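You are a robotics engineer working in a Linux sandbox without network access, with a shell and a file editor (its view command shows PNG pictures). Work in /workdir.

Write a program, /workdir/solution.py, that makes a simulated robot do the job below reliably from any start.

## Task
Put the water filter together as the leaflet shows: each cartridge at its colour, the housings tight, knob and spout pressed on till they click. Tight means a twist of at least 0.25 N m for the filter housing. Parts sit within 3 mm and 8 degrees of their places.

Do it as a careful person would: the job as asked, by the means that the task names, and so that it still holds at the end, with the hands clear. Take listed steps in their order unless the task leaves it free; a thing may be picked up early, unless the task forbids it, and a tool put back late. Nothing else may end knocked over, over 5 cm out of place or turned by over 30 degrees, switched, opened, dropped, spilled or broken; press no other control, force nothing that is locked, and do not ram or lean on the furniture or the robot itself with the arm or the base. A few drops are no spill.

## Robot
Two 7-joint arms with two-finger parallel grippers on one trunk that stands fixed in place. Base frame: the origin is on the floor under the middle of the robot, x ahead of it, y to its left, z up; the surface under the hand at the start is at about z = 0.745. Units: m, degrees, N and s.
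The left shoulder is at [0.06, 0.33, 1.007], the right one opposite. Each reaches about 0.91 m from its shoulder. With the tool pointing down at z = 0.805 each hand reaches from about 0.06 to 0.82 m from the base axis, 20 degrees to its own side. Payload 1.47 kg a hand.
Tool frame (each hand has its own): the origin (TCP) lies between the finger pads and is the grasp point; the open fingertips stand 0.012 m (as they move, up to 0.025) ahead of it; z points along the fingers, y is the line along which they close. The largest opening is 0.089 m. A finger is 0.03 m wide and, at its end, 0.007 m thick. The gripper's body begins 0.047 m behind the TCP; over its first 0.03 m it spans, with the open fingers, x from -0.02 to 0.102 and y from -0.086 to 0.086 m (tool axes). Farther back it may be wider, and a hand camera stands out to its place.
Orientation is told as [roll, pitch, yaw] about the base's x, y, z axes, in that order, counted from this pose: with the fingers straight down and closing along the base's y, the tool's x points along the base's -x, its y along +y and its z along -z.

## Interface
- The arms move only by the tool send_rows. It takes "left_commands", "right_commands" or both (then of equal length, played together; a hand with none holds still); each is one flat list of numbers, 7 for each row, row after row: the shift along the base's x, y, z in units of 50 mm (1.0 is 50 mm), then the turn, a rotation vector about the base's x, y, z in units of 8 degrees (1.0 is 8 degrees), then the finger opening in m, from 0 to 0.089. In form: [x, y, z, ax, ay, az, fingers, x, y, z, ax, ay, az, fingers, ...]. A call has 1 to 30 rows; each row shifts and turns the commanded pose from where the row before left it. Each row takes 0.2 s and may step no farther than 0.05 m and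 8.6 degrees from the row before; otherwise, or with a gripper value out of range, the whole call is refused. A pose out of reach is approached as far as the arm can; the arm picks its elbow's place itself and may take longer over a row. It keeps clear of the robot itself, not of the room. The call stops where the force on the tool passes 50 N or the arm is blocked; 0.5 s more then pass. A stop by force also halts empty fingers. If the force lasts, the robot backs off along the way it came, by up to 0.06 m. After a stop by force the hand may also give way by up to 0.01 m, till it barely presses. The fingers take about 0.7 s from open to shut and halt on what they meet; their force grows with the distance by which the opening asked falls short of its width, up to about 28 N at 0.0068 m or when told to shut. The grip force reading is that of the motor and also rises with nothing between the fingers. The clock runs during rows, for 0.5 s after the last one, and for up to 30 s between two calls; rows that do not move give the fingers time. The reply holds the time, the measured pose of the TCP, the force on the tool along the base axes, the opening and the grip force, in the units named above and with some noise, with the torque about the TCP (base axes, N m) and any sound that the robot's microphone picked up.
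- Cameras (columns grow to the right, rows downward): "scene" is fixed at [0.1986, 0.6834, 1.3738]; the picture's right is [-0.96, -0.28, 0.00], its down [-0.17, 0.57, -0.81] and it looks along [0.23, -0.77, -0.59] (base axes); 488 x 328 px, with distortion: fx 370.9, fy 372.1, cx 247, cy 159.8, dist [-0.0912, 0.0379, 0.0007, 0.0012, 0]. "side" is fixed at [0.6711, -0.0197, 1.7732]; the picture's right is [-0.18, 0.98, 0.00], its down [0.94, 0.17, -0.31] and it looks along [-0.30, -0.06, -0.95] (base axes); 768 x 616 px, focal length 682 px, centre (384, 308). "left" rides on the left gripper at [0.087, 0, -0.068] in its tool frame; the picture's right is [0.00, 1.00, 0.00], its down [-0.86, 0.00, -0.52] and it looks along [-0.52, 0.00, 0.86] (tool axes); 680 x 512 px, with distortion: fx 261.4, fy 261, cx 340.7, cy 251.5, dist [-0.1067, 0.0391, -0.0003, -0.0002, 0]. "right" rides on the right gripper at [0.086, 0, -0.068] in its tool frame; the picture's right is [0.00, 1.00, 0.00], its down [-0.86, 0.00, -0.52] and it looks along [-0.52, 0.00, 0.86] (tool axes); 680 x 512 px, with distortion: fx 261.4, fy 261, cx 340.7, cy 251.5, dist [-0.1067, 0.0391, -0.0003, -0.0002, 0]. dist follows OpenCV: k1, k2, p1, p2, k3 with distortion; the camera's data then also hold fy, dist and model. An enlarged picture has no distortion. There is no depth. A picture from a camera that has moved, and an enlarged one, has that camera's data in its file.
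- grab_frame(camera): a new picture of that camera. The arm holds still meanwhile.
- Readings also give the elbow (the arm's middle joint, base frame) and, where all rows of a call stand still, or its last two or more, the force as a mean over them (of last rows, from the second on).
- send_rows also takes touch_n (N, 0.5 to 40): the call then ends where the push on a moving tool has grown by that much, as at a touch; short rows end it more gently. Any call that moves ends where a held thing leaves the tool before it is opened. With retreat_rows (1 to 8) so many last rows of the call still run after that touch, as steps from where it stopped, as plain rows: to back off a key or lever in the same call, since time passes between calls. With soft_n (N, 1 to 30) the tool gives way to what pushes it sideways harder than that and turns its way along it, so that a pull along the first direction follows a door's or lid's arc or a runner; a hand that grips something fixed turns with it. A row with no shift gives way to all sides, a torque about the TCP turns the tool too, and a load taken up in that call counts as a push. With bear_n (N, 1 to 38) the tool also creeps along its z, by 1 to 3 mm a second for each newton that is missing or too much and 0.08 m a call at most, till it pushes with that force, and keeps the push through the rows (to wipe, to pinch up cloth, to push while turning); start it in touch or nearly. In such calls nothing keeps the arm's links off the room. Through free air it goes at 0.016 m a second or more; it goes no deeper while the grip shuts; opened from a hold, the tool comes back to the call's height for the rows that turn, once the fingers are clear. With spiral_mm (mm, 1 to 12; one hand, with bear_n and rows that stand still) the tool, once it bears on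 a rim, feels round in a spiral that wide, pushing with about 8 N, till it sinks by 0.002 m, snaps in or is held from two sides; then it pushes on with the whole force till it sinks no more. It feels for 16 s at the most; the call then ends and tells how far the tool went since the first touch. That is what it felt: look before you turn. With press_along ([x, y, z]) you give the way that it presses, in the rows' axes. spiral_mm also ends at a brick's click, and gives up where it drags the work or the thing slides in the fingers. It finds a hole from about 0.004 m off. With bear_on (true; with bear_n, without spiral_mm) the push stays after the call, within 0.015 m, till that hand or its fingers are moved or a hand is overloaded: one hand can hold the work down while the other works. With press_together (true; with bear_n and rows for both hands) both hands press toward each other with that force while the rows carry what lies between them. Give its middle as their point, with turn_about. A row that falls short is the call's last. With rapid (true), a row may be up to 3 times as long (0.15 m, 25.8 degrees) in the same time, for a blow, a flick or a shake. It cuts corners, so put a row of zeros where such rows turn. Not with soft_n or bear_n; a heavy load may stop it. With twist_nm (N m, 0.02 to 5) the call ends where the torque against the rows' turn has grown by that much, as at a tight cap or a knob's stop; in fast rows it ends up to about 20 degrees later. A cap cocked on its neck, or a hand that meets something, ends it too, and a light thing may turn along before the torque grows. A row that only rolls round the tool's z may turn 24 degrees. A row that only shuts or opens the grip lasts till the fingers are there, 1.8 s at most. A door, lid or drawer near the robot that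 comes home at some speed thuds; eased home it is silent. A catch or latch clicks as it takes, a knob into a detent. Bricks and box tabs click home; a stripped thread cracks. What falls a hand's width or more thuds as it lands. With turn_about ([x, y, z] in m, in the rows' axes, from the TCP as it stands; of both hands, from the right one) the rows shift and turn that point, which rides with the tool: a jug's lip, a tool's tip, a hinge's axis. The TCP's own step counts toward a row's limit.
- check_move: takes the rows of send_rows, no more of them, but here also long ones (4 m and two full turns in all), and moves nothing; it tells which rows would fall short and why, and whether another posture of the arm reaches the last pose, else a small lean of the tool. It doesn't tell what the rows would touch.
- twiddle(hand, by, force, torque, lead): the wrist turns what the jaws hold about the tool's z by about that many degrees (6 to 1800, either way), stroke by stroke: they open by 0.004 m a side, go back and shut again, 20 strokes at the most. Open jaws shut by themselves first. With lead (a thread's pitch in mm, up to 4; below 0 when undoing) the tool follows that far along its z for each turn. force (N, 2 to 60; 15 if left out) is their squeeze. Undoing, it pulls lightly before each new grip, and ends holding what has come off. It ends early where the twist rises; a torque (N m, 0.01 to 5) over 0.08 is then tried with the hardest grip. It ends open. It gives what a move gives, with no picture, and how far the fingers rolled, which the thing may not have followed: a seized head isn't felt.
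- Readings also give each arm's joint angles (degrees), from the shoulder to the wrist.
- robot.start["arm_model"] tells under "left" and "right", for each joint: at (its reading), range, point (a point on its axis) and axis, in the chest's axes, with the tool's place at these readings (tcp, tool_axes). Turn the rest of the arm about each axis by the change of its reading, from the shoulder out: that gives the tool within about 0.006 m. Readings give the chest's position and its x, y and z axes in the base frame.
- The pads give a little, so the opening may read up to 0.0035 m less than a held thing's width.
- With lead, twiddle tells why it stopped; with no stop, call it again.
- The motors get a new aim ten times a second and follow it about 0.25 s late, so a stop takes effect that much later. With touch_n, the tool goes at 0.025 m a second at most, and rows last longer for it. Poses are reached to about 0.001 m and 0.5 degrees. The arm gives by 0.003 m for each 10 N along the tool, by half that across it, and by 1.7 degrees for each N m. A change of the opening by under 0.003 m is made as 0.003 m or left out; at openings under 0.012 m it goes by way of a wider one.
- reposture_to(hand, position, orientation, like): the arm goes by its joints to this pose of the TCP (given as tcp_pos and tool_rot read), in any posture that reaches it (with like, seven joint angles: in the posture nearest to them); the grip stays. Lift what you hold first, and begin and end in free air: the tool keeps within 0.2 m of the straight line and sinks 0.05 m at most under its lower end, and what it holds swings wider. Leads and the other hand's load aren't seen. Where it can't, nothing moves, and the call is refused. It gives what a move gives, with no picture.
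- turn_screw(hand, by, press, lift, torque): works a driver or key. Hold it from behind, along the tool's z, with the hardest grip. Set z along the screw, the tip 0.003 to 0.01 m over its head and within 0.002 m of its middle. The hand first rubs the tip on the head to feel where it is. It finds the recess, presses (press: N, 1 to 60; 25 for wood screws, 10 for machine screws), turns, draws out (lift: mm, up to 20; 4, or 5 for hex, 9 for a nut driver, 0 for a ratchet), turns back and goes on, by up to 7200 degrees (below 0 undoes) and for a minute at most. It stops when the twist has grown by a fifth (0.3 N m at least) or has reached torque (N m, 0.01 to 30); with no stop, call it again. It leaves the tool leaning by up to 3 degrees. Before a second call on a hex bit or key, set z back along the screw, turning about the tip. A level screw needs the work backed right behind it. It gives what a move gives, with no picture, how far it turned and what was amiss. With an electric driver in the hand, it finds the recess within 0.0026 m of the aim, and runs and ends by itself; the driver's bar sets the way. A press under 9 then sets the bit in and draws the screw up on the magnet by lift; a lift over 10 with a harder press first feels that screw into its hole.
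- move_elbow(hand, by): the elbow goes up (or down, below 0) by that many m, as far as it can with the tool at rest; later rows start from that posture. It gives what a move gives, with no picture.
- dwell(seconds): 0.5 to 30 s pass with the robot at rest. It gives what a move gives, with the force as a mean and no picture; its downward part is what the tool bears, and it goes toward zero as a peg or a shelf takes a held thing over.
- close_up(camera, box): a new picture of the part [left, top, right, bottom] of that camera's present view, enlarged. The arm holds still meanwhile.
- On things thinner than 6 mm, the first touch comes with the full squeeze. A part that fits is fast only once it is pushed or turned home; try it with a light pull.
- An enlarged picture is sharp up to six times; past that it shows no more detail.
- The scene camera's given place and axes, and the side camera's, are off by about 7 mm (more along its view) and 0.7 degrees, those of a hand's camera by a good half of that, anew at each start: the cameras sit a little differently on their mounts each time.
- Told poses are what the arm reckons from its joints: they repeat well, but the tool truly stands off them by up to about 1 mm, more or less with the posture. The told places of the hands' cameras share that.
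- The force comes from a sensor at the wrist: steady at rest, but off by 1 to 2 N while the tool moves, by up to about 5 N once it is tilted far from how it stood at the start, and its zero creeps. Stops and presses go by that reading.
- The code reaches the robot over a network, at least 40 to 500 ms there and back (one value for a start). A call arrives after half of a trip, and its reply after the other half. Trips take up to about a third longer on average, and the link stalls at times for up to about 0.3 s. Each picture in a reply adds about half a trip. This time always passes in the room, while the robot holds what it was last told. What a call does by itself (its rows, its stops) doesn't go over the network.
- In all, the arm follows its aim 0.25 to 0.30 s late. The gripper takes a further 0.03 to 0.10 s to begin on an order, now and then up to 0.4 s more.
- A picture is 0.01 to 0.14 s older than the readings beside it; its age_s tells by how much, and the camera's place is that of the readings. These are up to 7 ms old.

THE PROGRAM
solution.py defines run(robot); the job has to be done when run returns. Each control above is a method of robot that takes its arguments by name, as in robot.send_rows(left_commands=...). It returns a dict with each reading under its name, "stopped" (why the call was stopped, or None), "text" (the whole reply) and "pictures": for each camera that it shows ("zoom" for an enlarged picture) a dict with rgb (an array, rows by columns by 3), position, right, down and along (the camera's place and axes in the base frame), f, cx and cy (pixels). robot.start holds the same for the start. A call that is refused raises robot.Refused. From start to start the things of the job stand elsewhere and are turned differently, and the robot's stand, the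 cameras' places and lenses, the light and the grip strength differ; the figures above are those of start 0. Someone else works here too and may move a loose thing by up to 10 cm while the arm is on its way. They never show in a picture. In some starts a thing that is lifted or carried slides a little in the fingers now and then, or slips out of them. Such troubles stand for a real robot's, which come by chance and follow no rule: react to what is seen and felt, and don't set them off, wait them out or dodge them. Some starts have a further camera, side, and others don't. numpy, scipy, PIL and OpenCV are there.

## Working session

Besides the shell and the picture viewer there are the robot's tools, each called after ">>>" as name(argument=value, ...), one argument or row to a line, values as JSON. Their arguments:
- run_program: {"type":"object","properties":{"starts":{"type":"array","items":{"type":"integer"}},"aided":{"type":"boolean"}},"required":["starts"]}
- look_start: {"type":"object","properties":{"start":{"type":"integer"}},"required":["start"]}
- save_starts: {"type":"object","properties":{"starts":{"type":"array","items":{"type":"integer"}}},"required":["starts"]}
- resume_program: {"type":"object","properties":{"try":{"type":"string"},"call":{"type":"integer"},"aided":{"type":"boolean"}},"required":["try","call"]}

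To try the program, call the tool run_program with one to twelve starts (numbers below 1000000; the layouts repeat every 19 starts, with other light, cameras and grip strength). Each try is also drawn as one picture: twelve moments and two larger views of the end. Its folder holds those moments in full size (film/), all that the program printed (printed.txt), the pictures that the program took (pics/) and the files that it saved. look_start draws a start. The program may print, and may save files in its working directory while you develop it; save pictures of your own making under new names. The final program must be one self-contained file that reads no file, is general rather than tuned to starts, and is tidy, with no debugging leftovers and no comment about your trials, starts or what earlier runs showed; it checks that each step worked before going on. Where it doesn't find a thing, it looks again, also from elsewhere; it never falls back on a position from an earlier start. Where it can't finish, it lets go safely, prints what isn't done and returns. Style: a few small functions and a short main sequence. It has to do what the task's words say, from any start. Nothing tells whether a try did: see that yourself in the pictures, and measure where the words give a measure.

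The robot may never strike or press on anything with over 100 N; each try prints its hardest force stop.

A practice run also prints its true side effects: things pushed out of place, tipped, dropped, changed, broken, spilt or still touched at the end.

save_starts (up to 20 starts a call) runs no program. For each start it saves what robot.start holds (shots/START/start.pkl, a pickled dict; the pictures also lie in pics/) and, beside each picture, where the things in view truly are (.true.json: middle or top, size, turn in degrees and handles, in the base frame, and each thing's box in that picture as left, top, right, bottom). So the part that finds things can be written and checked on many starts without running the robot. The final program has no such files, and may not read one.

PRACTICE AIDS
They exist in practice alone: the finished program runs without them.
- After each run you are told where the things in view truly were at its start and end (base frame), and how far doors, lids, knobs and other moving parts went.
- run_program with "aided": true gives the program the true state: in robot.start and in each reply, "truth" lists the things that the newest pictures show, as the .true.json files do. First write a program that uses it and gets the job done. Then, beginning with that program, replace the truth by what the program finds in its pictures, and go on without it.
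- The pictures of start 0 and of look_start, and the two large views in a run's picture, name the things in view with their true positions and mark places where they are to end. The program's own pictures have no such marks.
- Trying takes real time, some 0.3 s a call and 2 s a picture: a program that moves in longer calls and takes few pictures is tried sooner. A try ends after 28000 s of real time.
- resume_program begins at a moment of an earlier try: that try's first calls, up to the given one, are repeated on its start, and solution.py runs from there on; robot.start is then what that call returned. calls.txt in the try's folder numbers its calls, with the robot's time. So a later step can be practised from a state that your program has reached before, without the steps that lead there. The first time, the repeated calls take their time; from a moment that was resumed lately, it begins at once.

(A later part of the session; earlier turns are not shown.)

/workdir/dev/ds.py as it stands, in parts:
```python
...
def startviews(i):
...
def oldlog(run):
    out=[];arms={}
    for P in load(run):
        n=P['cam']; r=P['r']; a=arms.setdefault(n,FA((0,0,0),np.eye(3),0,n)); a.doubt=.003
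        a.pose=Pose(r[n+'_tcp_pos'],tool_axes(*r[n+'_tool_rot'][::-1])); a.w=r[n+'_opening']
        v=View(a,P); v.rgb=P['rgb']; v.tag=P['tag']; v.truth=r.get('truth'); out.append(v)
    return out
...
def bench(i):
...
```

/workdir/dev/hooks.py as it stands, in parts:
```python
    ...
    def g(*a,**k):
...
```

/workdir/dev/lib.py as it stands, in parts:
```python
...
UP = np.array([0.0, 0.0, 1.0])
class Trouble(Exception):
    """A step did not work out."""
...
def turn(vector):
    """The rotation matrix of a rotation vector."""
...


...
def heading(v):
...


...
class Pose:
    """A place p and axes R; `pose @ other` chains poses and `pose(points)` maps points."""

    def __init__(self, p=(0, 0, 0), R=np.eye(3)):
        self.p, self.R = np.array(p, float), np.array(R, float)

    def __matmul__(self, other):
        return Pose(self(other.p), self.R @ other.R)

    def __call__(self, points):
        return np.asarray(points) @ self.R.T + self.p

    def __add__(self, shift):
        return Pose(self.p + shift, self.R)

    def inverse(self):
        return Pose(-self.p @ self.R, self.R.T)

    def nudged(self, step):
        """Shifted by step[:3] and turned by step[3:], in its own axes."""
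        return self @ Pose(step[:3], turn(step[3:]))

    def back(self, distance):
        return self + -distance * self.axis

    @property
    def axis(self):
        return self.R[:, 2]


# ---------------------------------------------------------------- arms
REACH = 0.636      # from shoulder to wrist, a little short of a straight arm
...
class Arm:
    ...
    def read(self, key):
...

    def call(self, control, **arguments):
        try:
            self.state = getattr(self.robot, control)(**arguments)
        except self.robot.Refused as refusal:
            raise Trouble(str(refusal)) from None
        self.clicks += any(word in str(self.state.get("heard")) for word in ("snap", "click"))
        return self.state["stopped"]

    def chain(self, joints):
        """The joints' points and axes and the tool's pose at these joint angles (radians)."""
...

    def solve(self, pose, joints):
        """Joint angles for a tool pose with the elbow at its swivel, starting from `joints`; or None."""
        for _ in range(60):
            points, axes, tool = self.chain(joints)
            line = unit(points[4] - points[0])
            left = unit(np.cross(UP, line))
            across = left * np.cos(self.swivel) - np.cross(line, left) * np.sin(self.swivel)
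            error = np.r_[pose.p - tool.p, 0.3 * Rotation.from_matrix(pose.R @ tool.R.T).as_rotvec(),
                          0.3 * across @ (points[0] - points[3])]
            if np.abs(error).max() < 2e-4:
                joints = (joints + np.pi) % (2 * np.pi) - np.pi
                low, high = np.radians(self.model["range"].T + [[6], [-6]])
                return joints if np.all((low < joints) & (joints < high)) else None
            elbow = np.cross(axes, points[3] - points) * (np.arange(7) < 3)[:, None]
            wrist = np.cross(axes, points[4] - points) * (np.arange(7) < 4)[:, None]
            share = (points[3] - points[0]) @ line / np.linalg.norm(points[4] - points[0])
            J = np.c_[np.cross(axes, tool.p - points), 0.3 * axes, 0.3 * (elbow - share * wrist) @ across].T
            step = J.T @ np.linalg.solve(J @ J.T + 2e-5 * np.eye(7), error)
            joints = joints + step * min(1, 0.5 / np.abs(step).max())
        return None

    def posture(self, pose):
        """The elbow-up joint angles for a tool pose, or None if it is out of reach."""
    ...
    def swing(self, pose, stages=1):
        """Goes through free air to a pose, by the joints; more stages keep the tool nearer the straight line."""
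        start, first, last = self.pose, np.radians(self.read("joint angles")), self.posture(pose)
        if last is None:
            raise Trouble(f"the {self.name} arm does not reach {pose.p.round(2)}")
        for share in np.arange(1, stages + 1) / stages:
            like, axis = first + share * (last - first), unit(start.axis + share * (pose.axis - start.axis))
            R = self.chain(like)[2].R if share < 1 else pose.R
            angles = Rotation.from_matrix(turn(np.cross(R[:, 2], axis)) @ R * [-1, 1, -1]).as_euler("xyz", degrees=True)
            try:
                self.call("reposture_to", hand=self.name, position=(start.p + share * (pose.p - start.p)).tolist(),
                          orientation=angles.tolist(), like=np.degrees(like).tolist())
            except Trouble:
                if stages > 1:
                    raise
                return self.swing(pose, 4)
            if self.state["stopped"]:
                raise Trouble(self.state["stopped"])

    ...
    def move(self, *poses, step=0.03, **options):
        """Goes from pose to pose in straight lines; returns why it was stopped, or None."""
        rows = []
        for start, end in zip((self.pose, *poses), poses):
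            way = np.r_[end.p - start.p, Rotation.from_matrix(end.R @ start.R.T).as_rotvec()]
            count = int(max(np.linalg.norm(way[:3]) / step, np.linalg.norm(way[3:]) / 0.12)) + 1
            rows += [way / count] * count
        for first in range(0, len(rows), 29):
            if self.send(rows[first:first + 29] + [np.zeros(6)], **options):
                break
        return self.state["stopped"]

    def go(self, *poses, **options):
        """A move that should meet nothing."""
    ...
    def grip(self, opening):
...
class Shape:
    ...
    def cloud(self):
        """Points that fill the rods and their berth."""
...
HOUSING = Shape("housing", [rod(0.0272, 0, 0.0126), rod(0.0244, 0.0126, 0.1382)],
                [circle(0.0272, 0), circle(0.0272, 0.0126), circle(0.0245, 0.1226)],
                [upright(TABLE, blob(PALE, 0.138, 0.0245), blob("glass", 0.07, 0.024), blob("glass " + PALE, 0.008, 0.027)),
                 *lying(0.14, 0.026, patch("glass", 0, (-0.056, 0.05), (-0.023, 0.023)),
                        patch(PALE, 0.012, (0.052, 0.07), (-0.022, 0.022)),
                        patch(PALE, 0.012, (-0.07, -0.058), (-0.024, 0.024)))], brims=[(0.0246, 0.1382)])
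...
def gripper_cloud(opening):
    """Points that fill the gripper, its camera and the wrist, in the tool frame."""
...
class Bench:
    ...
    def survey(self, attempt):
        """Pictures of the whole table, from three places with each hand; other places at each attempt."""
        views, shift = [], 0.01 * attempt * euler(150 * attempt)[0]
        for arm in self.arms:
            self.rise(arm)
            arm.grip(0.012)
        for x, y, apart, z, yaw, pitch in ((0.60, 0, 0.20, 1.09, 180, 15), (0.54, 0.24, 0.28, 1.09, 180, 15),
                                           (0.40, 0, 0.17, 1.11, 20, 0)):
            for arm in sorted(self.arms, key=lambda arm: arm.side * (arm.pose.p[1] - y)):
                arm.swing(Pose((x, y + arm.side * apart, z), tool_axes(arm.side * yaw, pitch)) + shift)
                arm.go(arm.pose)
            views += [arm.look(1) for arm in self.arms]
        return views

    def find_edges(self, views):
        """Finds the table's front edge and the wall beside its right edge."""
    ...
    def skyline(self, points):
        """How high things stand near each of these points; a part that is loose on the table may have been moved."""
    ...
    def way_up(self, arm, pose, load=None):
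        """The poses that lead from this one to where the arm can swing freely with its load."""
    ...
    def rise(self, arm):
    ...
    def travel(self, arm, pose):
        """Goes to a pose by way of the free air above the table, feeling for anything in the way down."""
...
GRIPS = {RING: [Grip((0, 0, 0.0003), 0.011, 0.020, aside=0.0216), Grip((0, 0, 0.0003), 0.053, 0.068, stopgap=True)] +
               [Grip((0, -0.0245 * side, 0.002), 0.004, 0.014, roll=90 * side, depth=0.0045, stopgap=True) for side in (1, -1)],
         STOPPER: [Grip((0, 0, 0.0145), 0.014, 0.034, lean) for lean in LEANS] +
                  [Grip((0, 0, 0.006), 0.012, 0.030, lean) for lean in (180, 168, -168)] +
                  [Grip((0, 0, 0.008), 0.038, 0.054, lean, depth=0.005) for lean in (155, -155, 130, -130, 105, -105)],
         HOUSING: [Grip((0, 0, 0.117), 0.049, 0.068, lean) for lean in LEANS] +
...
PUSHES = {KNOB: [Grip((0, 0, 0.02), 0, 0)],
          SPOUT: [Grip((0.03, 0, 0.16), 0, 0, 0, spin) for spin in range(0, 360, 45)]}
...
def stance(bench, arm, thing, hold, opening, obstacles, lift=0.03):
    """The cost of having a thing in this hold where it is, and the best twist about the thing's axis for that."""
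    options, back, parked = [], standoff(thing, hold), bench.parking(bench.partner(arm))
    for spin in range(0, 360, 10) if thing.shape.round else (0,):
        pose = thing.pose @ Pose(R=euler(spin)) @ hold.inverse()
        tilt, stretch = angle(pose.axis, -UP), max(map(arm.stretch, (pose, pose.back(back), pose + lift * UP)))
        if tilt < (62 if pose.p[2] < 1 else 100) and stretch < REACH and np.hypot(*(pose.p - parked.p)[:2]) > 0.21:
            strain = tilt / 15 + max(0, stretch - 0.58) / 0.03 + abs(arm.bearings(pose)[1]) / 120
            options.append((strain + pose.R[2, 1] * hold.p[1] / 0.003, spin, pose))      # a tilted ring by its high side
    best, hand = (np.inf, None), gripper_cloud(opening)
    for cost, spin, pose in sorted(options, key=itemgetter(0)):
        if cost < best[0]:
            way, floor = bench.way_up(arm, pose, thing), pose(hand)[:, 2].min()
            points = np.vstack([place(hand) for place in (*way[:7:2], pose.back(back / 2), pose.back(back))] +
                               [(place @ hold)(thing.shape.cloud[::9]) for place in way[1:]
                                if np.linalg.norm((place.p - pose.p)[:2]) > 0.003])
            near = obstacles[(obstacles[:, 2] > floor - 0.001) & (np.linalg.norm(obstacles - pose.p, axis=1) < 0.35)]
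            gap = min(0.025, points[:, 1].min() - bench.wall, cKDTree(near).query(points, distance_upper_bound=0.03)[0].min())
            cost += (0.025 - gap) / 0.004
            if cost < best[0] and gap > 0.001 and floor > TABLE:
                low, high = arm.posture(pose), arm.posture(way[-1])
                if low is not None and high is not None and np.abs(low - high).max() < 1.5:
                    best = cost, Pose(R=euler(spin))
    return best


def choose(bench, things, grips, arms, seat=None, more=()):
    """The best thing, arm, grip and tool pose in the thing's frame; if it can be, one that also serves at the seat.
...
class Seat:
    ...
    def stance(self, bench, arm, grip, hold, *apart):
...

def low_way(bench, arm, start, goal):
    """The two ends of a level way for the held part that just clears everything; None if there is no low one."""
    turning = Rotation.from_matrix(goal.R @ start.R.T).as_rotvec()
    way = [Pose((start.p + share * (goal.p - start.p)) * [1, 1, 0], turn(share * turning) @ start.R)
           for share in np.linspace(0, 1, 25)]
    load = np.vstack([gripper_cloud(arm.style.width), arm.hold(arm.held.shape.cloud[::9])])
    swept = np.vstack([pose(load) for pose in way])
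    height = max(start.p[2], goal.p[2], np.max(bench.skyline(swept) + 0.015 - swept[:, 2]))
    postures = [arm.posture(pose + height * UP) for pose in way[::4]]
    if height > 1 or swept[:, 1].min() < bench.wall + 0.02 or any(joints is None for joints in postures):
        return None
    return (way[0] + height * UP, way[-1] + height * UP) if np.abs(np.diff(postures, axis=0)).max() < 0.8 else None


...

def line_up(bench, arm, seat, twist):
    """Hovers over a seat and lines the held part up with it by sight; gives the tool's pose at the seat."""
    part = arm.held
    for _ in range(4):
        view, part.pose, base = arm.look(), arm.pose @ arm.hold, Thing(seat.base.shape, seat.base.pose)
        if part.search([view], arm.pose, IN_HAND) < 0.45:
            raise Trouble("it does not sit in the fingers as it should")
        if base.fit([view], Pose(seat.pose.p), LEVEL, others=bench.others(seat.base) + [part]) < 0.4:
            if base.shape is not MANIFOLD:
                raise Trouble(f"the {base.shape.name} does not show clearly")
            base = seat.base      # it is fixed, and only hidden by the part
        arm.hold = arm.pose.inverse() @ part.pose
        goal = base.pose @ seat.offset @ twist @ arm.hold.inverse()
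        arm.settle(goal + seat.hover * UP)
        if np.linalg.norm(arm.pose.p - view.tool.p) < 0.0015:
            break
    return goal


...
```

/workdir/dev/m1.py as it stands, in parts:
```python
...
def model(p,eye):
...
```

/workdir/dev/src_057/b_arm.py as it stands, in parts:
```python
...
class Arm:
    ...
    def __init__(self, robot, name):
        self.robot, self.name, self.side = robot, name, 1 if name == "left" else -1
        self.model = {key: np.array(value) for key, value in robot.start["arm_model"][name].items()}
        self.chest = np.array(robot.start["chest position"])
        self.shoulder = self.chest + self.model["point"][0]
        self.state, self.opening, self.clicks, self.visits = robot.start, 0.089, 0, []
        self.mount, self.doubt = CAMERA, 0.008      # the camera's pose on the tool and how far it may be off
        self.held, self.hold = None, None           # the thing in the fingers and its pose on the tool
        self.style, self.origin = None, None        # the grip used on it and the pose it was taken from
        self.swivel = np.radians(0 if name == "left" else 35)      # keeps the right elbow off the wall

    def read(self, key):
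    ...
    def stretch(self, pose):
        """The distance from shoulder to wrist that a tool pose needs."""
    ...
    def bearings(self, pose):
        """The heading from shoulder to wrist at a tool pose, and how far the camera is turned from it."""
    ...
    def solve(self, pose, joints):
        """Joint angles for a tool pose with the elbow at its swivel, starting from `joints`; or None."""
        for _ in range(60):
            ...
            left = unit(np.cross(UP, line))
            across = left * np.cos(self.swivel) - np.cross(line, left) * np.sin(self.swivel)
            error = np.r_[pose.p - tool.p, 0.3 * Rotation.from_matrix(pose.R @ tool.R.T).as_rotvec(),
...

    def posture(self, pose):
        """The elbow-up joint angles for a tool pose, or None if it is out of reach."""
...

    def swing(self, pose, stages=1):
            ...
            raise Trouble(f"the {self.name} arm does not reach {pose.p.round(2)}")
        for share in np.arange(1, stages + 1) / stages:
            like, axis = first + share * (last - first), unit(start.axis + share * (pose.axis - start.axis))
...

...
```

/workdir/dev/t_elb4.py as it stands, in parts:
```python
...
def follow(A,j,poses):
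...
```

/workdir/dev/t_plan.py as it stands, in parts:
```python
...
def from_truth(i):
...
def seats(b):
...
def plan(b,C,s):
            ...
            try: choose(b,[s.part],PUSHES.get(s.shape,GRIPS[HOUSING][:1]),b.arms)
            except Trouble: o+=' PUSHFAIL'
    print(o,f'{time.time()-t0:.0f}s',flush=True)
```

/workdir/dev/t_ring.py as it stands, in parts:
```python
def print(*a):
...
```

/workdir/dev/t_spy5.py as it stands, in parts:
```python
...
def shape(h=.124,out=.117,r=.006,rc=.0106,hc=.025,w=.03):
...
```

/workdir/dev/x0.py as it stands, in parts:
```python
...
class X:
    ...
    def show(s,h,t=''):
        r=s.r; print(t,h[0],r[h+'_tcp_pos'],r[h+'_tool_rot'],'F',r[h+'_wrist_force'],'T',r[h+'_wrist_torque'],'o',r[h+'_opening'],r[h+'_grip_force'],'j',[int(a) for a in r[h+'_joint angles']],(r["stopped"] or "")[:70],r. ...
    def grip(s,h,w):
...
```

```bash
cd /workdir && cat dev/ed.py && cp dev/lib.py /tmp/lib_old.py && python - <<'E'
import sys; sys.path.insert(0,'dev')
def sub(f,a,b):
    s=open(f'src/{f}.py').read(); assert s.count(a)==1,(f,a,s.count(a)); open(f'src/{f}.py','w').write(s.replace(a,b))
sub('a_base','''    @property
    def axis(self):
        return self.R[:, 2]
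''','''    def way_to(self, other):
        """The shift and the turn that lead to another pose, in the base's axes."""
        return np.r_[other.p - self.p, Rotation.from_matrix(other.R @ self.R.T).as_rotvec()]

    def steps_to(self, other, count):
        way = self.way_to(other)
        return [Pose(self.p + share * way[:3], turn(share * way[3:]) @ self.R) for share in np.linspace(0, 1, count)]

    @property
    def axis(self):
        return self.R[:, 2]
''')
sub('b_arm','''    def call(self, control, **arguments):''','''    @property
    def joints(self):
        return np.radians(self.read("joint angles"))

    def call(self, control, **arguments):''')
sub('b_arm','''    def solve(self, pose, joints):''','''    def allows(self, joints):
        low, high = np.radians(self.model["range"].T + [[6], [-6]])
        return np.all((low < joints) & (joints < high))

    def leeway(self, joints, poses, wall):
        """How far the forearm stays from the wall while rows lead through poses close together; -1 if a joint runs out.

        Rows move the joints as little as they can, and so the elbow drifts.
        """
        least = np.inf
        for pose in np.repeat(poses, 2):
            points, axes, tool = self.chain(joints)
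            least = min(least, points[3, 1] - 0.1 * axes[3, 1] - 0.045 - wall if self.allows(joints) else -1)
            joints = joints + np.linalg.pinv(np.c_[np.cross(axes, tool.p - points), axes].T) @ tool.way_to(pose)
        return least

    def solve(self, pose, joints):''')
sub('b_arm','''            error = np.r_[pose.p - tool.p, 0.3 * Rotation.from_matrix(pose.R @ tool.R.T).as_rotvec(),
                          0.3 * across @ (points[0] - points[3])]
''','''            error = np.r_[tool.way_to(pose), across @ (points[0] - points[3])] * np.repeat((1, 0.3), (3, 4))
''')
sub('b_arm','''                low, high = np.radians(self.model["range"].T + [[6], [-6]])
                return joints if np.all((low < joints) & (joints < high)) else None
''','''                return joints if self.allows(joints) else None
''')
sub('b_arm','self.pose, np.radians(self.read("joint angles")), self.posture(pose)','self.pose, self.joints, self.posture(pose)')
sub('b_arm','way = np.r_[end.p - start.p, Rotation.from_matrix(end.R @ start.R.T).as_rotvec()]','way = start.way_to(end)')
sub('f_bench','''            self.rise(arm)
            arm.grip(0.012)''','''            arm.grip(0.012)''')
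sub('g_plan','''                low, high = arm.posture(pose), arm.posture(way[-1])
                if low is not None and high is not None and np.abs(low - high).max() < 1.5:
''','''                high = arm.posture(way[-1])
                if high is not None and arm.leeway(high, way[::-1], bench.wall) > 0:
''')
s=open('src/h_work.py').read()
a=s.index('def low_way'); b=s.index('def line_up')
s=s[:a]+'''def low_way(bench, arm, goal):
    """The two ends of a level way for the held part that just clears everything; None if there is no low one."""
    start = arm.pose
    level = [pose + -pose.p[2] * UP for pose in start.steps_to(goal, 25)]
    load = np.vstack([gripper_cloud(arm.style.width), arm.hold(arm.held.shape.cloud[::9])])
    swept = np.vstack([pose(load) for pose in level])
    height = max(start.p[2], goal.p[2], np.max(bench.skyline(swept) + 0.015 - swept[:, 2]))
    level = [pose + height * UP for pose in level]
    way = start.steps_to(level[0], 8) + level + level[-1].steps_to(goal, 8)
    clear = swept[:, 1].min() > bench.wall + 0.02 and arm.leeway(arm.joints, way, bench.wall) > 0.04
    return (level[0], level[-1]) if clear and height < 1 and max(map(arm.stretch, way)) < REACH + 0.004 else None


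def carry(bench, arm, goal):
    """Takes the held part to a pose, and lifts it no higher than need be."""
    if way := low_way(bench, arm, goal):
        arm.go(way[0])
        arm.go(way[1], goal, touch_n=10)
    if np.linalg.norm(goal.p - arm.pose.p) > 0.004:
        bench.travel(arm, goal)


'''+s[b:]
open('src/h_work.py','w').write(s)
E
sh mk.sh t_main; cat src/*.py > solution.py; awk 'length>128' solution.py
cat > dev/t_low.py <<'E'
import sys,time,t_plan
from ds import *
for i in map(int,sys.argv[1:]):
    b=t_plan.from_truth(i); b.find_edges(startviews(i)); o=f'{i}:'; t0=time.time()
    for s in t_plan.seats(b):
        C=[t for t in b.loose if t.shape is s.shape]
        if not C: b.fitted.append(s.part); continue
        try: t,a,g,G=choose(b,C,GRIPS[s.shape],b.arms,s)
        except Trouble: o+=' BLOCKED'; b.fitted.append(s.part); continue
        o+=f' {s.shape.name[:2]}{a.name[0].upper()}{GRIPS[s.shape].index(g)}/{heading((t.pose@G).R[:,0]):.0f}'
        if g.fitting:
            b.loose.remove(t); a.held,a.hold,a.style=t,G.inverse(),g
            tw=s.stance(b,a,g,a.hold)[1]; goal=s.pose@tw@G+s.hover*UP; P=t.pose@G
            if hasattr(a,'leeway'):
                from t_elb4f import follow
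                way=b.way_up(a,P,t); j=follow(a,a.posture(way[-1]),way[::-1])[-1]; keep=a.state
                a.state={**keep,a.name+'_tcp_pos':P.p,a.name+'_tool_rot':Rotation.from_matrix(P.R*[-1,1,-1]).as_euler('xyz',degrees=True),a.name+'_joint angles':np.degrees(j)}
                w=low_way(b,a,goal); a.state=keep
            else: w=low_way(b,a,P,goal)
            a.held=None; o+=f':{w[0].p[2]*100:.0f}' if w else ':--'
        else: o+=t_plan.plan(b,[t],s).split('>')[-1].join('()')
        s.part.pose=s.pose+-s.drop*UP; b.fitted.append(s.part)
        if s.shape in PUSHES or s.shape is HOUSING:
            try: choose(b,[s.part],PUSHES.get(s.shape,GRIPS[HOUSING][:1]),b.arms)
            except Trouble: o+=' PUSHFAIL'
    print(o,flush=True); print(f'{i} {time.time()-t0:.0f}s',file=sys.stderr)
E
sed -n '2,11p' dev/t_elb4.py > dev/t_elb4f.py
rm -rf /tmp/old && mkdir /tmp/old && cp dev/*.py dev/man.json /tmp/old && cat dev/src_057/*.py > /tmp/old/lib.py
(cd /tmp/old && OMP_NUM_THREADS=1 python t_low.py $(seq 0 18) > /tmp/p_old.txt 2>/tmp/p_old.err) & (cd dev && OMP_NUM_THREADS=1 python t_low.py $(seq 0 18) > /tmp/p_new.txt 2>/tmp/p_new.err); wait; tail -3 /tmp/p_old.err /tmp/p_new.err; python - <<'E'
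for a,b in zip(open('/tmp/p_old.txt'),open('/tmp/p_new.txt')):
    print(a.split()[0],[(x,y) for x,y in zip(a.split(),b.split()) if x!=y], 'FAIL' in b or 'BLOCK' in b or 'NOPOSE' in b)
E
```

```text
def sub(p,old,new):
    s=open(p).read(); assert s.count(old)==1,(p,old,s.count(old)); open(p,'w').write(s.replace(old,new))
def between(p,a,b,new):
    s=open(p).read(); i=s.index(a); j=s.index(b,i) if b else len(s); open(p,'w').write(s[:i]+new+s[j:])
Still running in the background as job /tmp/bash_jobs.1000/626febc26c58 (pid 13680).
```

```bash
cat /tmp/bash_jobs.1000/626febc26c58/stdout | tail -32; cat /tmp/bash_jobs.1000/626febc26c58/stderr
```

```text
def sub(p,old,new):
    s=open(p).read(); assert s.count(old)==1,(p,old,s.count(old)); open(p,'w').write(s.replace(old,new))
def between(p,a,b,new):
    s=open(p).read(); i=s.index(a); j=s.index(b,i) if b else len(s); open(p,'w').write(s[:i]+new+s[j:])
0: [] False
1: [] False
2: [] False
3: [] False
4: [] False
5: [] False
6: [] False
7: [] False
8: [('knR2/30:89', 'knR2/30:--')] False
9: [] False
10: [] False
11: [] False
12: [] False
13: [] False
14: [] False
15: [] False
16: [] False
17: [] False
18: [] False
tail: option used in invalid context -- 3
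```

View /workdir/runs/057_start97/film.png

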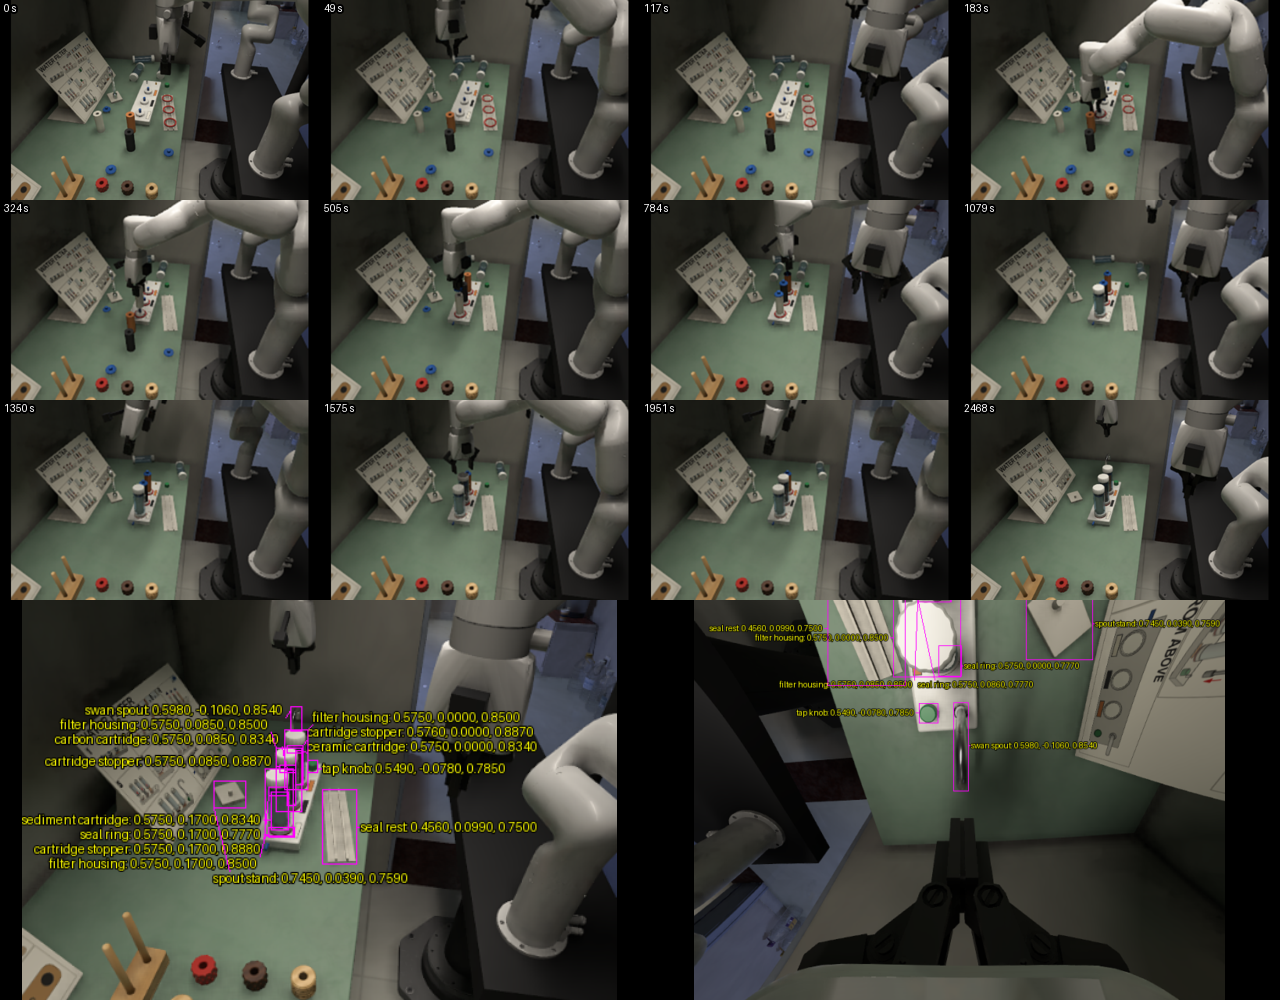

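```bash
cd /workdir && grep -n "grab_frame\|twiddle" runs/057_start97/calls.txt | cut -d: -f2 | tr '\n' ';' | sed 's/ s grab_frame/g/g; s/ s twiddle/ TW/g'; echo; python - <<'E'
import json,glob
for f in sorted(glob.glob('runs/057_start97/pics/*.json'),key=lambda f:int(f.split('/')[-1].split('_')[0])):
    n=int(f.split('/')[-1].split('_')[0])
    d=json.load(open(f))
    if n>470 and d['position'][2]<1.17 or n>470 and 'zoom' in f and d['position'][2]>1.19: print(f.split('/')[-1][:-5], [round(x,2) for x in d.get('position')], [round(x,2) for x in d.get('along')],end=' | ')
E
```

```text
8 15.0g;9 15.2g;14 20.8g;15 21.1g;20 30.7g;21 31.0g;270 561.5g;271 561.7g;276 567.4g;277 567.6g;282 577.2g;283 577.5g;376 797.9g;434 966.2 TW;435 988.1 TW;451 1021.7g;467 1048.7g;468 1048.9g;473 1056.0g;474 1056.2g;479 1065.9g;480 1066.1g;522 1186.8g;536 1212.1g;537 1212.3g;542 1219.4g;543 1219.6g;548 1229.4g;549 1229.6g;583 1329.0g;596 1351.3g;597 1351.5g;602 1360.3g;603 1360.5g;608 1370.2g;609 1370.5g;643 1474.6g;704 1646.1 TW;705 1669.4 TW;721 1702.5g;734 1726.5g;735 1726.7g;740 1735.5g;741 1735.7g;746 1745.4g;747 1745.7g;771 1816.6g;784 1840.3g;785 1840.5g;790 1847.7g;791 1847.9g;796 1857.6g;797 1857.8g;821 1929.9g;834 1952.6g;835 1952.9g;840 1961.5g;841 1961.8g;846 1971.5g;847 1971.8g;871 2039.7g;926 2219.5 TW;
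475_zoom [0.66, 0.14, 1.06] [-0.48, 0.17, -0.86] | 501_right [0.54, -0.17, 0.93] [0.0, -0.52, -0.86] | 537_zoom [0.44, -0.3, 1.16] [0.24, 0.21, -0.95] | 541_zoom [0.39, -0.09, 1.14] [0.37, -0.37, -0.85] | 545_zoom [0.54, -0.27, 1.16] [0.34, -0.1, -0.93] | 549_zoom [0.57, -0.18, 1.14] [0.28, -0.44, -0.85] | 555_zoom [0.5, -0.04, 1.11] [0.66, 0.3, -0.68] | 559_zoom [0.64, 0.28, 1.11] [0.26, -0.68, -0.69] | 566_zoom [0.34, -0.3, 1.16] [0.24, 0.19, -0.95] | 570_zoom [0.27, -0.11, 1.14] [0.38, -0.36, -0.85] | 574_right [0.4, -0.19, 0.93] [0.16, -0.46, -0.87] | 608_zoom [0.55, -0.27, 1.16] [0.34, -0.11, -0.93] | 612_zoom [0.57, -0.17, 1.14] [0.28, -0.45, -0.85] | 618_zoom [0.5, -0.05, 1.11] [0.66, 0.3, -0.68] | 623_zoom [0.64, 0.28, 1.11] [0.27, -0.68, -0.68] | 629_zoom [0.34, -0.3, 1.14] [0.25, 0.21, -0.95] | 633_zoom [0.27, -0.1, 1.12] [0.4, -0.38, -0.83] | 637_right [0.41, -0.18, 0.93] [0.1, -0.48, -0.87] | 670_zoom [0.55, -0.27, 1.16] [0.35, -0.11, -0.93] | 674_zoom [0.57, -0.17, 1.14] [0.28, -0.45, -0.85] | 680_zoom [0.5, -0.04, 1.11] [0.67, 0.3, -0.68] | 685_zoom [0.64, 0.28, 1.11] [0.26, -0.68, -0.68] | 691_zoom [0.34, -0.3, 1.14] [0.25, 0.21, -0.95] | 695_zoom [0.27, -0.1, 1.12] [0.41, -0.37, -0.83] | 699_right [0.75, -0.25, 0.9] [-0.34, -0.64, -0.69] | 718_zoom [0.5, 0.17, 1.23] [-0.49, -0.49, -0.73] | 732_zoom [0.63, 0.02, 1.13] [-0.33, 0.39, -0.86] | 737_zoom [0.63, 0.02, 1.13] [-0.32, 0.39, -0.86] | 750_zoom [0.63, 0.02, 1.06] [-0.33, 0.39, -0.86] | 755_zoom [0.63, 0.02, 1.06] [-0.33, 0.4, -0.86] | 781_right [0.4, -0.19, 0.92] [0.19, -0.45, -0.87] | 814_zoom [0.5, -0.04, 1.11] [0.66, 0.3, -0.69] | 818_zoom [0.64, 0.28, 1.11] [0.27, -0.68, -0.68] | 824_zoom [0.34, -0.3, 1.16] [0.23, 0.2, -0.95] | 828_zoom [0.27, -0.11, 1.14] [0.38, -0.36, -0.85] | 832_right [0.4, -0.19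, 0.92] [0.18, -0.45, -0.87] | 865_zoom [0.5, -0.04, 1.11] [0.66, 0.3, -0.69] | 869_zoom [0.64, 0.28, 1.11] [0.27, -0.68, -0.68] | 875_zoom [0.34, -0.3, 1.16] [0.23, 0.19, -0.95] | 879_zoom [0.27, -0.11, 1.14] [0.38, -0.36, -0.85] | 883_right [0.41, -0.18, 0.93] [0.11, -0.48, -0.87] | 916_zoom [0.5, -0.04, 1.11] [0.67, 0.3, -0.68] | 920_zoom [0.64, 0.28, 1.11] [0.27, -0.68, -0.68] | 926_zoom [0.34, -0.3, 1.14] [0.24, 0.21, -0.95] | 930_zoom [0.27, -0.1, 1.12] [0.41, -0.37, -0.83] | 934_right [0.42, -0.18, 0.93] [0.08, -0.48, -0.87] | 963_zoom [0.62, -0.05, 1.15] [-0.21, 0.24, -0.95] | 976_zoom [0.61, -0.04, 1.07] [-0.2, 0.26, -0.95] | 983_zoom [0.63, 0.06, 1.05] [-0.33, -0.4, -0.86] | 1005_zoom [0.6, -0.08, 0.87] [-0.64, -0.23, -0.73] | 1015_zoom [0.52, -0.17, 0.89] [0.23, 0.65, -0.73] | 1028_zoom [0.51, -0.18, 0.9] [0.24, 0.65, -0.72] | 1036_zoom [0.58, -0.16, 0.92] [-0.18, 0.48, -0.86] | 1056_zoom [0.58, -0.16, 0.92] [-0.18, 0.48, -0.86] | 1063_zoom [0.77, 0.02, 1.07] [-0.12, -0.04, -0.99] | 1073_zoom [0.65, -0.11, 1.03] [-0.13, 0.0, -0.99] | 1082_zoom [0.61, -0.11, 1.08] [-0.13, 0.0, -0.99] | 1087_zoom [0.6, -0.02, 1.07] [-0.03, -0.52, -0.86] | 1111_zoom [0.6, -0.02, 1.07] [-0.03, -0.52, -0.85] | 
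```

```bash
cd /workdir && python - <<'E'
import cv2,numpy as np,glob
P='runs/057_start97/pics/'
ims=[]
for n in('501_right','537_zoom','541_zoom','566_zoom','574_right','637_right','781_right','883_right','934_right'):
    im=cv2.imread(P+n+'.png'); im=cv2.resize(np.uint8(255*(im/255)**0.7),(560,420)); cv2.putText(im,n,(5,20),0,.6,(0,255,255),2); ims.append(im)
cv2.imwrite('view/m1.png',np.vstack([np.hstack(ims[i:i+3]) for i in(0,3,6)]))
E
sed -n '449,462p;519,531p;869,880p' runs/057_start97/calls.txt | paste - - - - - -
```

```text
449 1012.4 s reposture_to	450 1021.5 s send_rows	451 1021.7 s grab_frame	452 1023.8 s send_rows	453 1024.9 s send_rows	454 1026.0 s send_rows
455 1027.1 s send_rows	456 1029.9 s send_rows	457 1031.4 s send_rows	458 1032.7 s send_rows	459 1034.0 s send_rows	460 1037.3 s send_rows
461 1038.5 s send_rows	462 1039.8 s send_rows	519 1175.5 s send_rows	520 1177.0 s reposture_to	521 1186.6 s send_rows	522 1186.8 s grab_frame
523 1188.9 s send_rows	524 1190.0 s send_rows	525 1191.1 s send_rows	526 1192.2 s send_rows	527 1195.0 s send_rows	528 1197.4 s send_rows
529 1200.7 s send_rows	530 1201.6 s send_rows	531 1202.9 s send_rows	869 2030.0 s reposture_to	870 2039.5 s send_rows	871 2039.7 s grab_frame
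872 2041.8 s send_rows	873 2043.0 s send_rows	874 2044.1 s send_rows	875 2045.2 s send_rows	876 2048.0 s send_rows	877 2049.5 s send_rows
878 2051.2 s send_rows	879 2055.1 s send_rows	880 2057.0 s reposture_to			
```

View /workdir/view/m1.png

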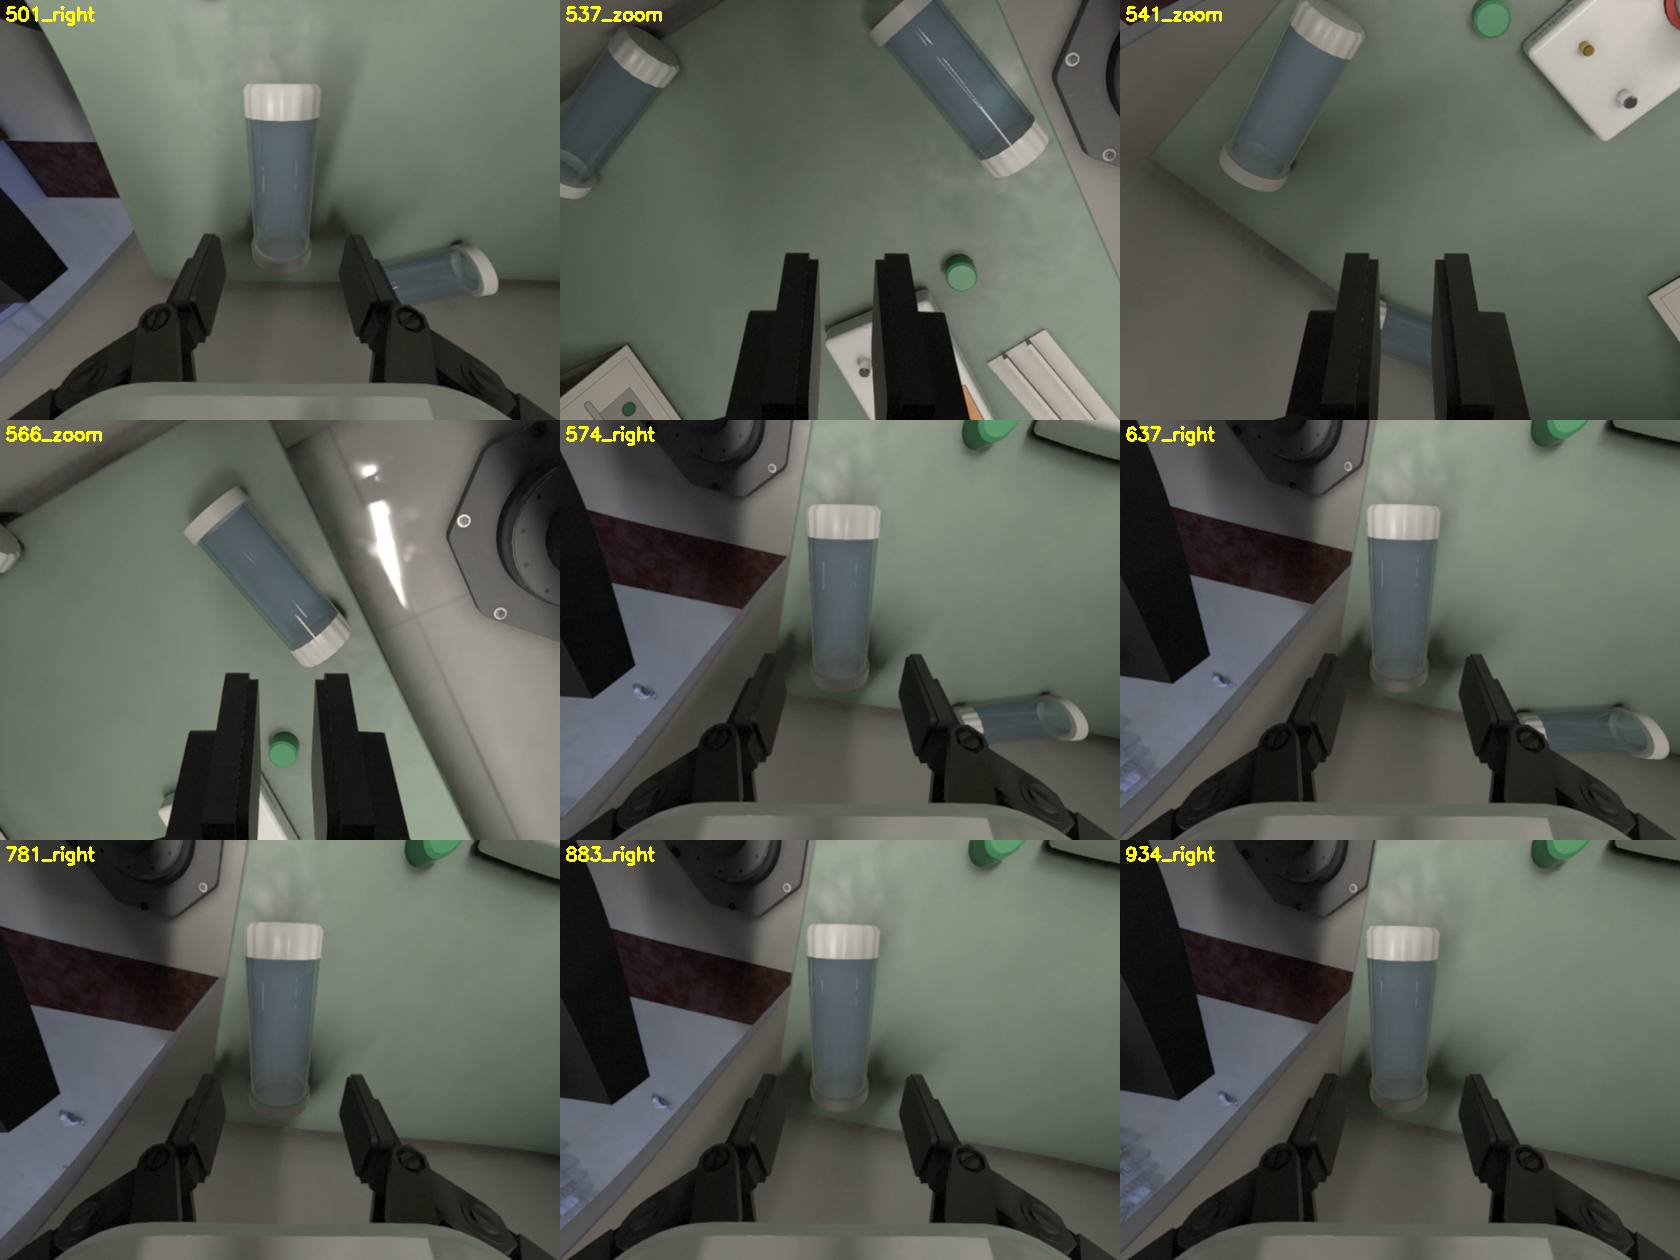

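```bash
cd /workdir && cat > solution.py <<'E'
def run(robot):
    print(robot.start["text"])
E
```

```text
(no output)
```

>>> resume_program(
  try="057_start97",
  call=528,
)

```text
start 97: the program ran to its end; ended at 1197 s after 0 calls; force stops 0; side effects: none; picture: runs/065_start97/film.png
truly, at the start (base frame, m): seal ring middle [0.438, 0.182, 0.758], turned 12.0 degrees; sediment cartridge middle [0.726, 0.267, 0.792], turned 109.0 degrees; cartridge stopper middle [0.747, 0.142, 0.757], turned 113.0 degrees; seal ring middle [0.456, 0.097, 0.758], turned 12.0 degrees; carbon cartridge middle [0.572, 0.34, 0.792], turned 105.0 degrees; cartridge stopper middle [0.423, 0.341, 0.757], turned 7.0 degrees; seal ring middle [0.474, 0.012, 0.758], turned 12.0 degrees; ceramic cartridge middle [0.594, 0.249, 0.792], turned -42.0 degrees; cartridge stopper middle [0.614, 0.45, 0.757], turned -140.0 degrees; filter housing middle [0.686, -0.196, 0.771], turned 177.0 degrees; filter housing middle [0.686, -0.364, 0.771], turned -71.0 degrees; filter housing middle [0.542, -0.247, 0.771], turned -179.0 degrees; swan spout middle [0.753, 0.028, 0.835], turned -52.0 degrees; tap knob middle [0.494, -0.112, 0.755], turned 51.0 degrees; seal rest middle [0.456, 0.097, 0.75], turned -78.0 degrees; ribbed roller middle [0.455, 0.51, 0.765], turned -90.0 degrees
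truly, at the end (base frame, m): seal ring middle [0.575, 0.17, 0.777], turned -28.0 degrees; sediment cartridge middle [0.575, 0.17, 0.834], turned 100.0 degrees; cartridge stopper middle [0.575, 0.085, 0.887], turned 104.0 degrees; seal ring middle [0.575, 0.086, 0.777], turned 29.0 degrees; carbon cartridge middle [0.575, 0.085, 0.834], turned 75.0 degrees; cartridge stopper middle [0.575, 0.17, 0.888], turned -14.0 degrees; seal ring middle [0.575, 0.0, 0.777], turned 7.0 degrees; ceramic cartridge middle [0.575, 0.0, 0.834], turned -122.0 degrees; cartridge stopper middle [0.576, 0.0, 0.887], turned 74.0 degrees; filter housing middle [0.575, 0.17, 0.85], turned -174.0 degrees; filter housing middle [0.686, -0.364, 0.771], turned -71.0 degrees; filter housing middle [0.429, -0.255, 0.771], turned 13.0 degrees; swan spout middle [0.753, 0.028, 0.835], turned -52.0 degrees; tap knob middle [0.494, -0.112, 0.755], turned 51.0 degrees; seal rest middle [0.456, 0.099, 0.75], turned -78.0 degrees; ribbed roller middle [0.455, 0.51, 0.765], turned -90.0 degrees
time_s: 1197.4
left_tcp_pos: [0.2802, 0.4198, 1.1205]
left_tool_rot: [0.0, 0.1, 70.0]
left_wrist_force: [0.0, -0.2, -0.2]
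left_wrist_torque: [-0.01, 0.0, 0.04]
left_opening: 0.012
left_grip_force: 0.0
left_joint angles: [-18.8, -44.9, -2.0, 128.3, -1.3, 96.6, -130.4]
left_elbow: [-0.1008, 0.277, 1.2521]
right_tcp_pos: [0.4217, -0.2521, 0.7923]
right_tool_rot: [3.4, 1.1, -75.5]
right_wrist_force: [-0.7, 0.2, 0.1]
right_wrist_torque: [-0.02, -0.11, 0.0]
right_opening: 0.0636
right_grip_force: 0.1
right_joint angles: [-59.1, -1.0, 71.4, 152.3, 5.1, 24.8, -96.8]
right_elbow: [0.1089, -0.3141, 1.2998]
right joints allow a turn about the tool's z of: [310.0, -80.0]
the right forearm leant on something, up to 53 N
chest position: [0.0001, -0.0, 1.007]
chest axes: [[1.0, 0.0, 0.0], [0.0, 1.0, 0.0], [0.0, 0.0, 1.0]]
hardest press of base, trunk or arm so far: 53 N
stops so far: 1
stopped in row 4 (right hand): the arm was blocked (forearm on something outside); the commanded pose is now the measured one
```

```bash
cd /workdir && python - <<'E'
def sub(f,a,b):
    s=open(f'src/{f}.py').read(); assert s.count(a)==1,(f,a,s.count(a)); open(f'src/{f}.py','w').write(s.replace(a,b))
sub('b_arm','''        self.swivel = np.radians(0 if name == "left" else 35)      # keeps the right elbow off the wall
''','''        self.swivels = np.radians([0] if name == "left" else [35, 50, 65])      # the right elbow turns away from the wall
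''')
sub('b_arm','''    def solve(self, pose, joints):
        """Joint angles for a tool pose with the elbow at its swivel, starting from `joints`; or None."""''','''    def solve(self, pose, swivel, joints):
        """Joint angles for a tool pose with the elbow turned to the left by `swivel`, starting from `joints`; or None."""''')
sub('b_arm','across = left * np.cos(self.swivel) - np.cross(line, left) * np.sin(self.swivel)','across = left * np.cos(swivel) - np.cross(line, left) * np.sin(swivel)')
s=open('src/b_arm.py').read()
a=s.index('    def posture(self, pose):'); b=s.index('        for share in np.arange(1, stages + 1) / stages:')
s=s[:a]+'''    def posture(self, way, wall):
        """The best joint angles at the start of a way that rows then follow, and their leeway; None if out of reach."""
        bearing, roll = self.bearings(way[0])
        guess = (-bearing, 0, 0, 105, 0, 65, roll) if self.side > 0 else (bearing - 120, -30, 120, 105, 30, 65, -roll)
        best = None, -np.inf
        for swivel in self.swivels if self.stretch(way[0]) < REACH + 0.004 else ():
            if best[1] < 0.015 and (joints := self.solve(way[0], swivel, np.radians(guess))) is not None:
                best = max(best, (joints, self.leeway(joints, way, wall)), key=itemgetter(1))
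        return best

    def swing(self, pose, last=None, stages=1):
        """Goes through free air to a pose, by the joints; more stages keep the tool nearer the straight line."""
        start, first, last = self.pose, self.joints, self.posture([pose], -1)[0] if last is None else last
        if last is None:
            raise Trouble(f"the {self.name} arm does not reach {pose.p.round(2)}")
'''+s[b:]
open('src/b_arm.py','w').write(s)
E
sed -n 45,115p src/b_arm.py
```

```text
    def chain(self, joints):
        """The joints' points and axes and the tool's pose at these joint angles (radians)."""
        link, points, axes = Pose(self.chest), [], []
        for bend, point, axis in zip(joints - np.radians(self.model["at"]), self.model["point"], self.model["axis"]):
            points.append(link(point))
            axes.append(link.R @ axis)
            R = turn(axis * bend)
            link = link @ Pose(point - R @ point, R)
        return np.array(points), np.array(axes), link @ Pose(self.model["tcp"], self.model["tool_axes"].T)

    def stretch(self, pose):
        """The distance from shoulder to wrist that a tool pose needs."""
        x, y, z = pose.inverse()(self.shoulder)
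        return np.hypot(np.hypot(x, y) - 0.076, z + 0.247)

    def bearings(self, pose):
        """The heading from shoulder to wrist at a tool pose, and how far the camera is turned from it."""
        bearing = heading(pose.back(0.2).p - self.shoulder)
        return bearing, (heading(-pose.R[:, 0]) - bearing) % 360 - 180

    def allows(self, joints):
        low, high = np.radians(self.model["range"].T + [[6], [-6]])
        return np.all((low < joints) & (joints < high))

    def leeway(self, joints, poses, wall):
        """How far the forearm stays from the wall while rows lead through poses close together; -1 if a joint runs out.

        Rows move the joints as little as they can, and so the elbow drifts.
        """
        least = np.inf
        for pose in np.repeat(poses, 2):
            points, axes, tool = self.chain(joints)
            least = min(least, points[3, 1] - 0.1 * axes[3, 1] - 0.045 - wall if self.allows(joints) else -1)
            joints = joints + np.linalg.pinv(np.c_[np.cross(axes, tool.p - points), axes].T) @ tool.way_to(pose)
        return least

    def solve(self, pose, swivel, joints):
        """Joint angles for a tool pose with the elbow turned to the left by `swivel`, starting from `joints`; or None."""
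        for _ in range(60):
            points, axes, tool = self.chain(joints)
            line = unit(points[4] - points[0])
            left = unit(np.cross(UP, line))
            across = left * np.cos(swivel) - np.cross(line, left) * np.sin(swivel)
            error = np.r_[tool.way_to(pose), across @ (points[0] - points[3])] * np.repeat((1, 0.3), (3, 4))
            if np.abs(error).max() < 2e-4:
                joints = (joints + np.pi) % (2 * np.pi) - np.pi
                return joints if self.allows(joints) else None
            elbow = np.cross(axes, points[3] - points) * (np.arange(7) < 3)[:, None]
            wrist = np.cross(axes, points[4] - points) * (np.arange(7) < 4)[:, None]
            share = (points[3] - points[0]) @ line / np.linalg.norm(points[4] - points[0])
            J = np.c_[np.cross(axes, tool.p - points), 0.3 * axes, 0.3 * (elbow - share * wrist) @ across].T
            step = J.T @ np.linalg.solve(J @ J.T + 2e-5 * np.eye(7), error)
            joints = joints + step * min(1, 0.5 / np.abs(step).max())
        return None

    def posture(self, way, wall):
        """The best joint angles at the start of a way that rows then follow, and their leeway; None if out of reach."""
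        bearing, roll = self.bearings(way[0])
        guess = (-bearing, 0, 0, 105, 0, 65, roll) if self.side > 0 else (bearing - 120, -30, 120, 105, 30, 65, -roll)
        best = None, -np.inf
        for swivel in self.swivels if self.stretch(way[0]) < REACH + 0.004 else ():
            if best[1] < 0.015 and (joints := self.solve(way[0], swivel, np.radians(guess))) is not None:
                best = max(best, (joints, self.leeway(joints, way, wall)), key=itemgetter(1))
        return best

    def swing(self, pose, last=None, stages=1):
        """Goes through free air to a pose, by the joints; more stages keep the tool nearer the straight line."""
        start, first, last = self.pose, self.joints, self.posture([pose], -1)[0] if last is None else last
        if last is None:
            raise Trouble(f"the {self.name} arm does not reach {pose.p.round(2)}")
        for share in np.arange(1, stages + 1) / stages:
```

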